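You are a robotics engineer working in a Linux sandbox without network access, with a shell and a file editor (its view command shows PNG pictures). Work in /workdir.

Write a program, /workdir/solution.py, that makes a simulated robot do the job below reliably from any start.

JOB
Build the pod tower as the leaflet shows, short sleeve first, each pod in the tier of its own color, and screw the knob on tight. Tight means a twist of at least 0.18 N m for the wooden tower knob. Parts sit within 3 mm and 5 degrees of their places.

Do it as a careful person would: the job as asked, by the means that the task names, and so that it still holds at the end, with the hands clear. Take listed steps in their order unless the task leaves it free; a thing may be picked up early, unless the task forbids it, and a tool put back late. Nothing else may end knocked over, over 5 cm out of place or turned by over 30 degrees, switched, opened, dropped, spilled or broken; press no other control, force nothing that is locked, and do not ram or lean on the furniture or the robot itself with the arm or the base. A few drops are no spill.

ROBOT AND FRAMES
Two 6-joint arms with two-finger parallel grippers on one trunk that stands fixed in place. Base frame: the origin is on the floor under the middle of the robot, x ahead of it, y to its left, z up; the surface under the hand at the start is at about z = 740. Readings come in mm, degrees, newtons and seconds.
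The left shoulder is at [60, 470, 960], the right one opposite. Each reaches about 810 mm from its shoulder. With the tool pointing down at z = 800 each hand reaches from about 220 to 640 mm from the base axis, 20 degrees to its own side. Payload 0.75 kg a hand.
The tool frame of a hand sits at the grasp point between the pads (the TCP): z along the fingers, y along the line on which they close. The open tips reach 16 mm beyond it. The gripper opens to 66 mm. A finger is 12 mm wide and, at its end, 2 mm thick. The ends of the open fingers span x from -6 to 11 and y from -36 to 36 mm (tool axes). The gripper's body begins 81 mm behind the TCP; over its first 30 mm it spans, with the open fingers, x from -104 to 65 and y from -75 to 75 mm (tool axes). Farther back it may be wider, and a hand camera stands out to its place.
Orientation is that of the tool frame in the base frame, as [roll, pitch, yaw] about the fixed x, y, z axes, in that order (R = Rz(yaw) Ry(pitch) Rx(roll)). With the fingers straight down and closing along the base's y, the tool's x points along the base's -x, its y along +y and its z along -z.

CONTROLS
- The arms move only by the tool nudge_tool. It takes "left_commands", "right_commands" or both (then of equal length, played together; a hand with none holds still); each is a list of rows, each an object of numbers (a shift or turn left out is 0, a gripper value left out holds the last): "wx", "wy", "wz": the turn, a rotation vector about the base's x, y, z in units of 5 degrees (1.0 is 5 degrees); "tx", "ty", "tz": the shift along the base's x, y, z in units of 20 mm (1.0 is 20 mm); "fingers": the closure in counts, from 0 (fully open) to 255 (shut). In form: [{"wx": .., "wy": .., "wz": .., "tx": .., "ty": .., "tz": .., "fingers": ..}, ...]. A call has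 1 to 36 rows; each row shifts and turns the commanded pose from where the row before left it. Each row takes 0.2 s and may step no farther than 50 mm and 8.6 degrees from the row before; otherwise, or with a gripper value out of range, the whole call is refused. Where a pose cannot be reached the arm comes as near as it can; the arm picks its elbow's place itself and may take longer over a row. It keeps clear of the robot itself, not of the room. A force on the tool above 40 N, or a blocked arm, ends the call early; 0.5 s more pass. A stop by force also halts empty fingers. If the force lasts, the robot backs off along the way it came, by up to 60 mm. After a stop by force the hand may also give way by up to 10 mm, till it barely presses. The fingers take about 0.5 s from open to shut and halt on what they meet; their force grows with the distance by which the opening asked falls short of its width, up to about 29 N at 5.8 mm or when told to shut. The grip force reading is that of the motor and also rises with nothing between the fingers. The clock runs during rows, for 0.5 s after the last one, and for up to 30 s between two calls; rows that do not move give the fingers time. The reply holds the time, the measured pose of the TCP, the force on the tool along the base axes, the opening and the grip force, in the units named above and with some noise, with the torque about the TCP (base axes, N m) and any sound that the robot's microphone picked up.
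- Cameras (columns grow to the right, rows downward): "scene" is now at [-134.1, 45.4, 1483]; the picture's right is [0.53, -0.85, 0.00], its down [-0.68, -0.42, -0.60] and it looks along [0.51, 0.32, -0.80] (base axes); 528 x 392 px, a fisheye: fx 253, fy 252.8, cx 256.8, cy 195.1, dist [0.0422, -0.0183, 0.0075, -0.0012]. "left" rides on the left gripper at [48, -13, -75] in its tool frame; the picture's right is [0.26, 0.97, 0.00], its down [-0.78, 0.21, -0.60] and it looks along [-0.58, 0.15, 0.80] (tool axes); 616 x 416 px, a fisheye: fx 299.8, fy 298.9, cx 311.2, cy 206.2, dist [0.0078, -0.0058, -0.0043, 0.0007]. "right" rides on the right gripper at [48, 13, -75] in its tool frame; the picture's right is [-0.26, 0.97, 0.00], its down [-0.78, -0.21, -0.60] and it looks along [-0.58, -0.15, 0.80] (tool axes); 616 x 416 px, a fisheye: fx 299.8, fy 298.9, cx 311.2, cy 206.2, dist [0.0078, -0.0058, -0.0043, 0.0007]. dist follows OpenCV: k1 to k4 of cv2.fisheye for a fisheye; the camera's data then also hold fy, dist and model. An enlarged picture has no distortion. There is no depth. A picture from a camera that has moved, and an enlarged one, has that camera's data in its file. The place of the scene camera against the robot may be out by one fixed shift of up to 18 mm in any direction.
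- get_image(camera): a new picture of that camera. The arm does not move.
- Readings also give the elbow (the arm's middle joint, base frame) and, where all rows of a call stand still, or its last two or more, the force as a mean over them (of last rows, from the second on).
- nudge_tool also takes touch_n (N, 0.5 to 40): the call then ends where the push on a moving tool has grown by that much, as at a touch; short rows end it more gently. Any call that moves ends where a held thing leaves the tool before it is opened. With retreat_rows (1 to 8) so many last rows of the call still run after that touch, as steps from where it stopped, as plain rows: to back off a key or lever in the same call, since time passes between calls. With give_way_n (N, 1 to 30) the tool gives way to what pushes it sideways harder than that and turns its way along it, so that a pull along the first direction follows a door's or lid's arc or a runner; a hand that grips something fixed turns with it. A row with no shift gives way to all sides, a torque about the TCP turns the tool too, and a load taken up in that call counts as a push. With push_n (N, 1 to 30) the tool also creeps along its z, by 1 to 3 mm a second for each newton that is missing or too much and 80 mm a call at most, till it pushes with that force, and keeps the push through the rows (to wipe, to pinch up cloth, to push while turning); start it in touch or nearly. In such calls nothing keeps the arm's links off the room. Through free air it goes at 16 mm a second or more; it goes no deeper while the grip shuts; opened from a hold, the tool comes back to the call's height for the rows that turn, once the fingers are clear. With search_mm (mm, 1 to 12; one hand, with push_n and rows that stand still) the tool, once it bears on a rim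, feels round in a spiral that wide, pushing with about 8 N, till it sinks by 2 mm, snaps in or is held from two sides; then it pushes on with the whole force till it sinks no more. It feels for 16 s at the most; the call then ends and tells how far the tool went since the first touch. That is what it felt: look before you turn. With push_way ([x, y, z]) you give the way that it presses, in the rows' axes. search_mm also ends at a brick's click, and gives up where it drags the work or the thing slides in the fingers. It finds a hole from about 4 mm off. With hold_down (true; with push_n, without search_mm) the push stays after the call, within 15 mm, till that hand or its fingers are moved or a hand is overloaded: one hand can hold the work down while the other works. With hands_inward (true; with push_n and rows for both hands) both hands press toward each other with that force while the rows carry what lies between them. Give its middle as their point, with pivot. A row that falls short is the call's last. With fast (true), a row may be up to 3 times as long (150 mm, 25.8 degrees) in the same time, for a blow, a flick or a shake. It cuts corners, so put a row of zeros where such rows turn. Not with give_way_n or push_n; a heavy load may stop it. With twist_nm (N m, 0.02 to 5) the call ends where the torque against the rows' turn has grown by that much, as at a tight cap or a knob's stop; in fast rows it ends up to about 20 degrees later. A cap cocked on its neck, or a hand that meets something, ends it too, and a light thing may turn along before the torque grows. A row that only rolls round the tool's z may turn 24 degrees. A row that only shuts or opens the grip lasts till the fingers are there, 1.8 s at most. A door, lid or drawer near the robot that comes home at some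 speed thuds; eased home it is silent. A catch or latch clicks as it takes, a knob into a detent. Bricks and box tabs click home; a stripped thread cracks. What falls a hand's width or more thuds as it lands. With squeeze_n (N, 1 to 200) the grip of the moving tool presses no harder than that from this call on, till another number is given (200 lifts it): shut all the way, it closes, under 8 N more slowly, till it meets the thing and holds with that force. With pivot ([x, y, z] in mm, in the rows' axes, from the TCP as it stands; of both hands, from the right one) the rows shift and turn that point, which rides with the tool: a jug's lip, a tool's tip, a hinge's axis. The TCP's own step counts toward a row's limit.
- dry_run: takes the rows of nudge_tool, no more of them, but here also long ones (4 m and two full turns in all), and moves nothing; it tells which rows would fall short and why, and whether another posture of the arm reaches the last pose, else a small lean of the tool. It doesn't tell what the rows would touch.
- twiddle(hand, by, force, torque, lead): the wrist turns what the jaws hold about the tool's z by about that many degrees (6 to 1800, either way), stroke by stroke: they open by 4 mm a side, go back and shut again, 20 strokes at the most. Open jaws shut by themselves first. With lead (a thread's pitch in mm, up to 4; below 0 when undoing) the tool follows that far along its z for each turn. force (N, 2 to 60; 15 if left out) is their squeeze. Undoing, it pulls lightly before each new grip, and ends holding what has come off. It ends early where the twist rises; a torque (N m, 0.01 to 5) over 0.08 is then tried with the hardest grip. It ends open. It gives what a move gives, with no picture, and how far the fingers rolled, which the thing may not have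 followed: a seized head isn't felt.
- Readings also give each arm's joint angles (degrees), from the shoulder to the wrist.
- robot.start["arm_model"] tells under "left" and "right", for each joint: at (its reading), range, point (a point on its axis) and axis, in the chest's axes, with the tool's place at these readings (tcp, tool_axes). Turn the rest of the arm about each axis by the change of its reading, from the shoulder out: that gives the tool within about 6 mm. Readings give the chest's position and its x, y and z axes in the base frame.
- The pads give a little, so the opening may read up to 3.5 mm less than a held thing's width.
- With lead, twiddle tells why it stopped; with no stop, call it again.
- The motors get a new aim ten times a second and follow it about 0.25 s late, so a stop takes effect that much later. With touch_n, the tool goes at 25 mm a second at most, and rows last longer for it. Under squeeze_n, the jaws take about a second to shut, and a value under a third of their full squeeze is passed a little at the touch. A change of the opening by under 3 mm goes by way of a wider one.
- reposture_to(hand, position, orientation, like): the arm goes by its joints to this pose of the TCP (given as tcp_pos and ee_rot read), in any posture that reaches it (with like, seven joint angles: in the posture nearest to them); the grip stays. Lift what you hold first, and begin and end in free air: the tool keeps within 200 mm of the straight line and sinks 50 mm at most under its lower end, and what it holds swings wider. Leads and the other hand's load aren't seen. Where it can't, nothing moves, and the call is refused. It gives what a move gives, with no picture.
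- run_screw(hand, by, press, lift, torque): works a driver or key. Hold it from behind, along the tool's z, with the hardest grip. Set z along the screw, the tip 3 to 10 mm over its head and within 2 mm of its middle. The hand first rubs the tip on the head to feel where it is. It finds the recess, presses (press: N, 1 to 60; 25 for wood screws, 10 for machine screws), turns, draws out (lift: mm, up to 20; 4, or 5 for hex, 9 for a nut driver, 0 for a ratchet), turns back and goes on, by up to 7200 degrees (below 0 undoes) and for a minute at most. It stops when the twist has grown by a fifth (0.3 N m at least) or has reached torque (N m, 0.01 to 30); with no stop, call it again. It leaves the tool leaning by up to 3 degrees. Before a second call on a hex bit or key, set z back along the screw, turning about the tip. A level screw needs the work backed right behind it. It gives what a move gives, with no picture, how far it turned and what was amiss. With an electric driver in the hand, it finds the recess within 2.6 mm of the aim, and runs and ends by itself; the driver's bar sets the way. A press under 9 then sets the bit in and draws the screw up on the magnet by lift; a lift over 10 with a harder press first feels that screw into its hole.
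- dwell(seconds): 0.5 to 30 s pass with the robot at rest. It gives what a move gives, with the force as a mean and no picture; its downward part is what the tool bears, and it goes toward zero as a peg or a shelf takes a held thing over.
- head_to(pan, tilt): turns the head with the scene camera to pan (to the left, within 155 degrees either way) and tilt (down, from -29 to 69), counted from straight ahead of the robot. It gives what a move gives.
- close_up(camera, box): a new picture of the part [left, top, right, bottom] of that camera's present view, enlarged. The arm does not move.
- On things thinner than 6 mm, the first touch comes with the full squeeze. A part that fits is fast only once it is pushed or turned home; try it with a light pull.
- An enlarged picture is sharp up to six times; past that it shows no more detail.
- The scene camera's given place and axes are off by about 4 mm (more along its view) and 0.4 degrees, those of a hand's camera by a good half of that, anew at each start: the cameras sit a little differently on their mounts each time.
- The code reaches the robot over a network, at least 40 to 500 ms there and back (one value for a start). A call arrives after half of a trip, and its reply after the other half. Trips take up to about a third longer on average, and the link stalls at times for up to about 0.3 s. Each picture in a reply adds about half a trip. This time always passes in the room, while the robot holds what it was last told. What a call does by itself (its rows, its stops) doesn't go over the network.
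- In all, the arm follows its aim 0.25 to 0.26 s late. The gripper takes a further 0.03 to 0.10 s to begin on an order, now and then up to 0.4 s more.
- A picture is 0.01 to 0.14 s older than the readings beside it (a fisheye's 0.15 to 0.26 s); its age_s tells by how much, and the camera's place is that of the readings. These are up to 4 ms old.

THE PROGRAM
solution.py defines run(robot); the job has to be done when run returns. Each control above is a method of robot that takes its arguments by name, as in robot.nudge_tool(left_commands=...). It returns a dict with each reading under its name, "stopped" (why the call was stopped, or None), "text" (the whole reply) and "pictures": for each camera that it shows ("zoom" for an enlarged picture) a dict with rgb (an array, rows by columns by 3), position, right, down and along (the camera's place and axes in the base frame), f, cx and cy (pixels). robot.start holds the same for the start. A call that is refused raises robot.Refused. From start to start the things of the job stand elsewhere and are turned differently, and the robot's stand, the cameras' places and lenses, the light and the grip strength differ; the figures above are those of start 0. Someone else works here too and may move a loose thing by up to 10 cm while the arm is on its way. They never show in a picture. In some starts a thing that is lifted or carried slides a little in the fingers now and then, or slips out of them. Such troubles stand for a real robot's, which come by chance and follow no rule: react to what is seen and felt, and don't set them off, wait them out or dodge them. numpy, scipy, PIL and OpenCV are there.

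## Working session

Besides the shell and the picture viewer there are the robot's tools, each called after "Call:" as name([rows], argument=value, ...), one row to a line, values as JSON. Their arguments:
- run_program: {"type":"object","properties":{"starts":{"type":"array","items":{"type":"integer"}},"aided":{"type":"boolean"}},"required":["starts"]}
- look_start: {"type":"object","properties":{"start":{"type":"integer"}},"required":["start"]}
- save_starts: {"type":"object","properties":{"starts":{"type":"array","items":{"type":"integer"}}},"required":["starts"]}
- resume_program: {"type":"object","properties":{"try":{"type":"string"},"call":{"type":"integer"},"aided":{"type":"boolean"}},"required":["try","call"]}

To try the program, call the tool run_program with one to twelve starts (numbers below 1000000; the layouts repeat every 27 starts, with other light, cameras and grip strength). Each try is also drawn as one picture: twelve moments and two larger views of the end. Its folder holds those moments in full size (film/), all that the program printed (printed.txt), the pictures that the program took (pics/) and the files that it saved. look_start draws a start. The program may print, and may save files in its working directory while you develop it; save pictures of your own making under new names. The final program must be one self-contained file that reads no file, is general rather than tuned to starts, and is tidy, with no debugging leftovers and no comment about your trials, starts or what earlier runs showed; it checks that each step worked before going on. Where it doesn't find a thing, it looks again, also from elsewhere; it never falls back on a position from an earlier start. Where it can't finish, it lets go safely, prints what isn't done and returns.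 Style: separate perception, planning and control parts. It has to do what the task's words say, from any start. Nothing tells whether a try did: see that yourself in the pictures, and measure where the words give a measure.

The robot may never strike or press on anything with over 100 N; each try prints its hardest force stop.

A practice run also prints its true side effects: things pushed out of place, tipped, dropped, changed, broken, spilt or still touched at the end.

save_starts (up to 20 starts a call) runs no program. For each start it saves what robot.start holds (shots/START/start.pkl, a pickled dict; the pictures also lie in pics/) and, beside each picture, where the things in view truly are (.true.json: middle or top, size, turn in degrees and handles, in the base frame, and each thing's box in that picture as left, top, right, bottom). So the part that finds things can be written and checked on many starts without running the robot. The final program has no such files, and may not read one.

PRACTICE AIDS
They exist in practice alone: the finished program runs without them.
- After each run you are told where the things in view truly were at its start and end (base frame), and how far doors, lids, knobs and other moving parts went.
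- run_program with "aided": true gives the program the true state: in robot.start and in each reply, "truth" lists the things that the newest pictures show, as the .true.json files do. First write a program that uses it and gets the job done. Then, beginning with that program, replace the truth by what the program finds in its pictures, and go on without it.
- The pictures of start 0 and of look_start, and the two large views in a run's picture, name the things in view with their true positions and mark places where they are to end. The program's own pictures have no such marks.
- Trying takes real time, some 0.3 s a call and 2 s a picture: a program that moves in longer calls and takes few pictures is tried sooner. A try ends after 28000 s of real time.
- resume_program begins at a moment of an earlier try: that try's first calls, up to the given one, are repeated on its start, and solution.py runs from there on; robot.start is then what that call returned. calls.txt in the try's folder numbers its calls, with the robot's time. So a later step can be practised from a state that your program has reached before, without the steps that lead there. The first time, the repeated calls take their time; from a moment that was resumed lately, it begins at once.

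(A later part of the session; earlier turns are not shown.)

View /tmp/o.png

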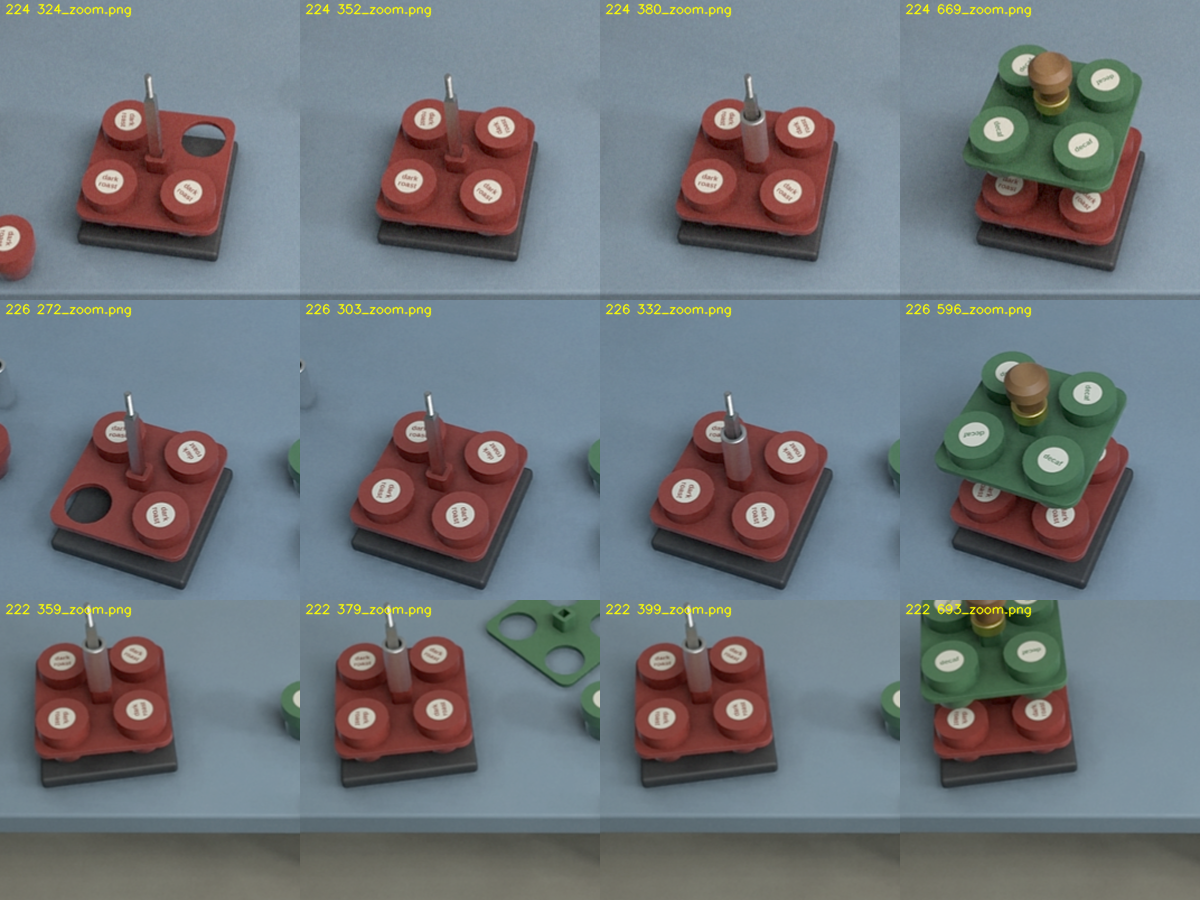

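```bash
cd /workdir; for r in runs/046_* runs/047_*; do echo "== $r"; cat $r/printed.txt; cmp -s $r/solution.py solution.py || echo DIFFERENT; done; echo; cmp solution.py /tmp/solution_046.py && echo same; grep -nE "open\(|pickle|imread|imwrite|np\.load|np\.save|truth|^import|^from" solution.py
```

```text
== runs/046_start218
Setback: the green tier slipped out of the fingers.
Setback: the green pod slipped out of the fingers.
The tower is built and the knob is tight, at 0.31 N m.
== runs/046_start219
The tower is built and the knob is tight, at 0.27 N m.
== runs/046_start220
Setback: could not get the short sleeve over the stud.
Setback: could not lower the pod into its hole.
The tower is built and the knob is tight, at 0.33 N m.
== runs/046_start221
Setback: the red pod is no longer where it was.
Setback: could not lower the pod into its hole.
Setback: the ferrule slipped out of the fingers.
Setback: the ferrule slipped out of the fingers.
Setback: could not catch the thread with the knob.
The tower is built and the knob is tight, at 0.33 N m.
== runs/046_start222
Setback: the knob is no longer where it was.
Setback: could not line up the knob.
The tower is built and the knob is tight, at 0.28 N m.
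== runs/046_start223
Setback: the knob is no longer where it was.
Setback: could not seat the knob as it now lies in the fingers.
The tower is built and the knob is tight, at 0.29 N m.
== runs/047_start224
Setback: the knob is no longer where it was.
The tower is built and the knob is tight, at 0.30 N m.
== runs/047_start225
The tower is built and the knob is tight, at 0.32 N m.
== runs/047_start226
The tower is built and the knob is tight, at 0.30 N m.
== runs/047_start227
Setback: the long sleeve slipped out of the fingers.
The tower is built and the knob is tight, at 0.27 N m.
== runs/047_start228
The tower is built and the knob is tight, at 0.28 N m.
== runs/047_start229
Setback: the red tier slipped out of the fingers.
Setback: the red pod is no longer where it was.
The tower is built and the knob is tight, at 0.28 N m.

same
6:import copy
7:import itertools
8:from collections import Counter
9:from contextlib import suppress
10:from dataclasses import dataclass, replace
12:import cv2
13:import numpy as np
14:from scipy.optimize import least_squares, linear_sum_assignment
15:from scipy.spatial import ConvexHull
16:from scipy.spatial.transform import Rotation
1410:def wide_open(width):
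1414:def just_open(width):
1485:        return self.room.crowding(way, wide_open(held_width(part.moved(tool.inv()))))
1493:                cost = self.room.crowding([tool.shifted(height * UP)], just_open(width)) + fall
2113:            arm.fingers(just_open(held_width(load)))
2255:        arm.fingers(wide_open(width))
2274:        arm.fingers(just_open(width or held_width(arm.load)))
2372:        arm.fingers(wide_open(foot.shape.width))
2443:        arm.fingers(wide_open(knob.shape.width))
```

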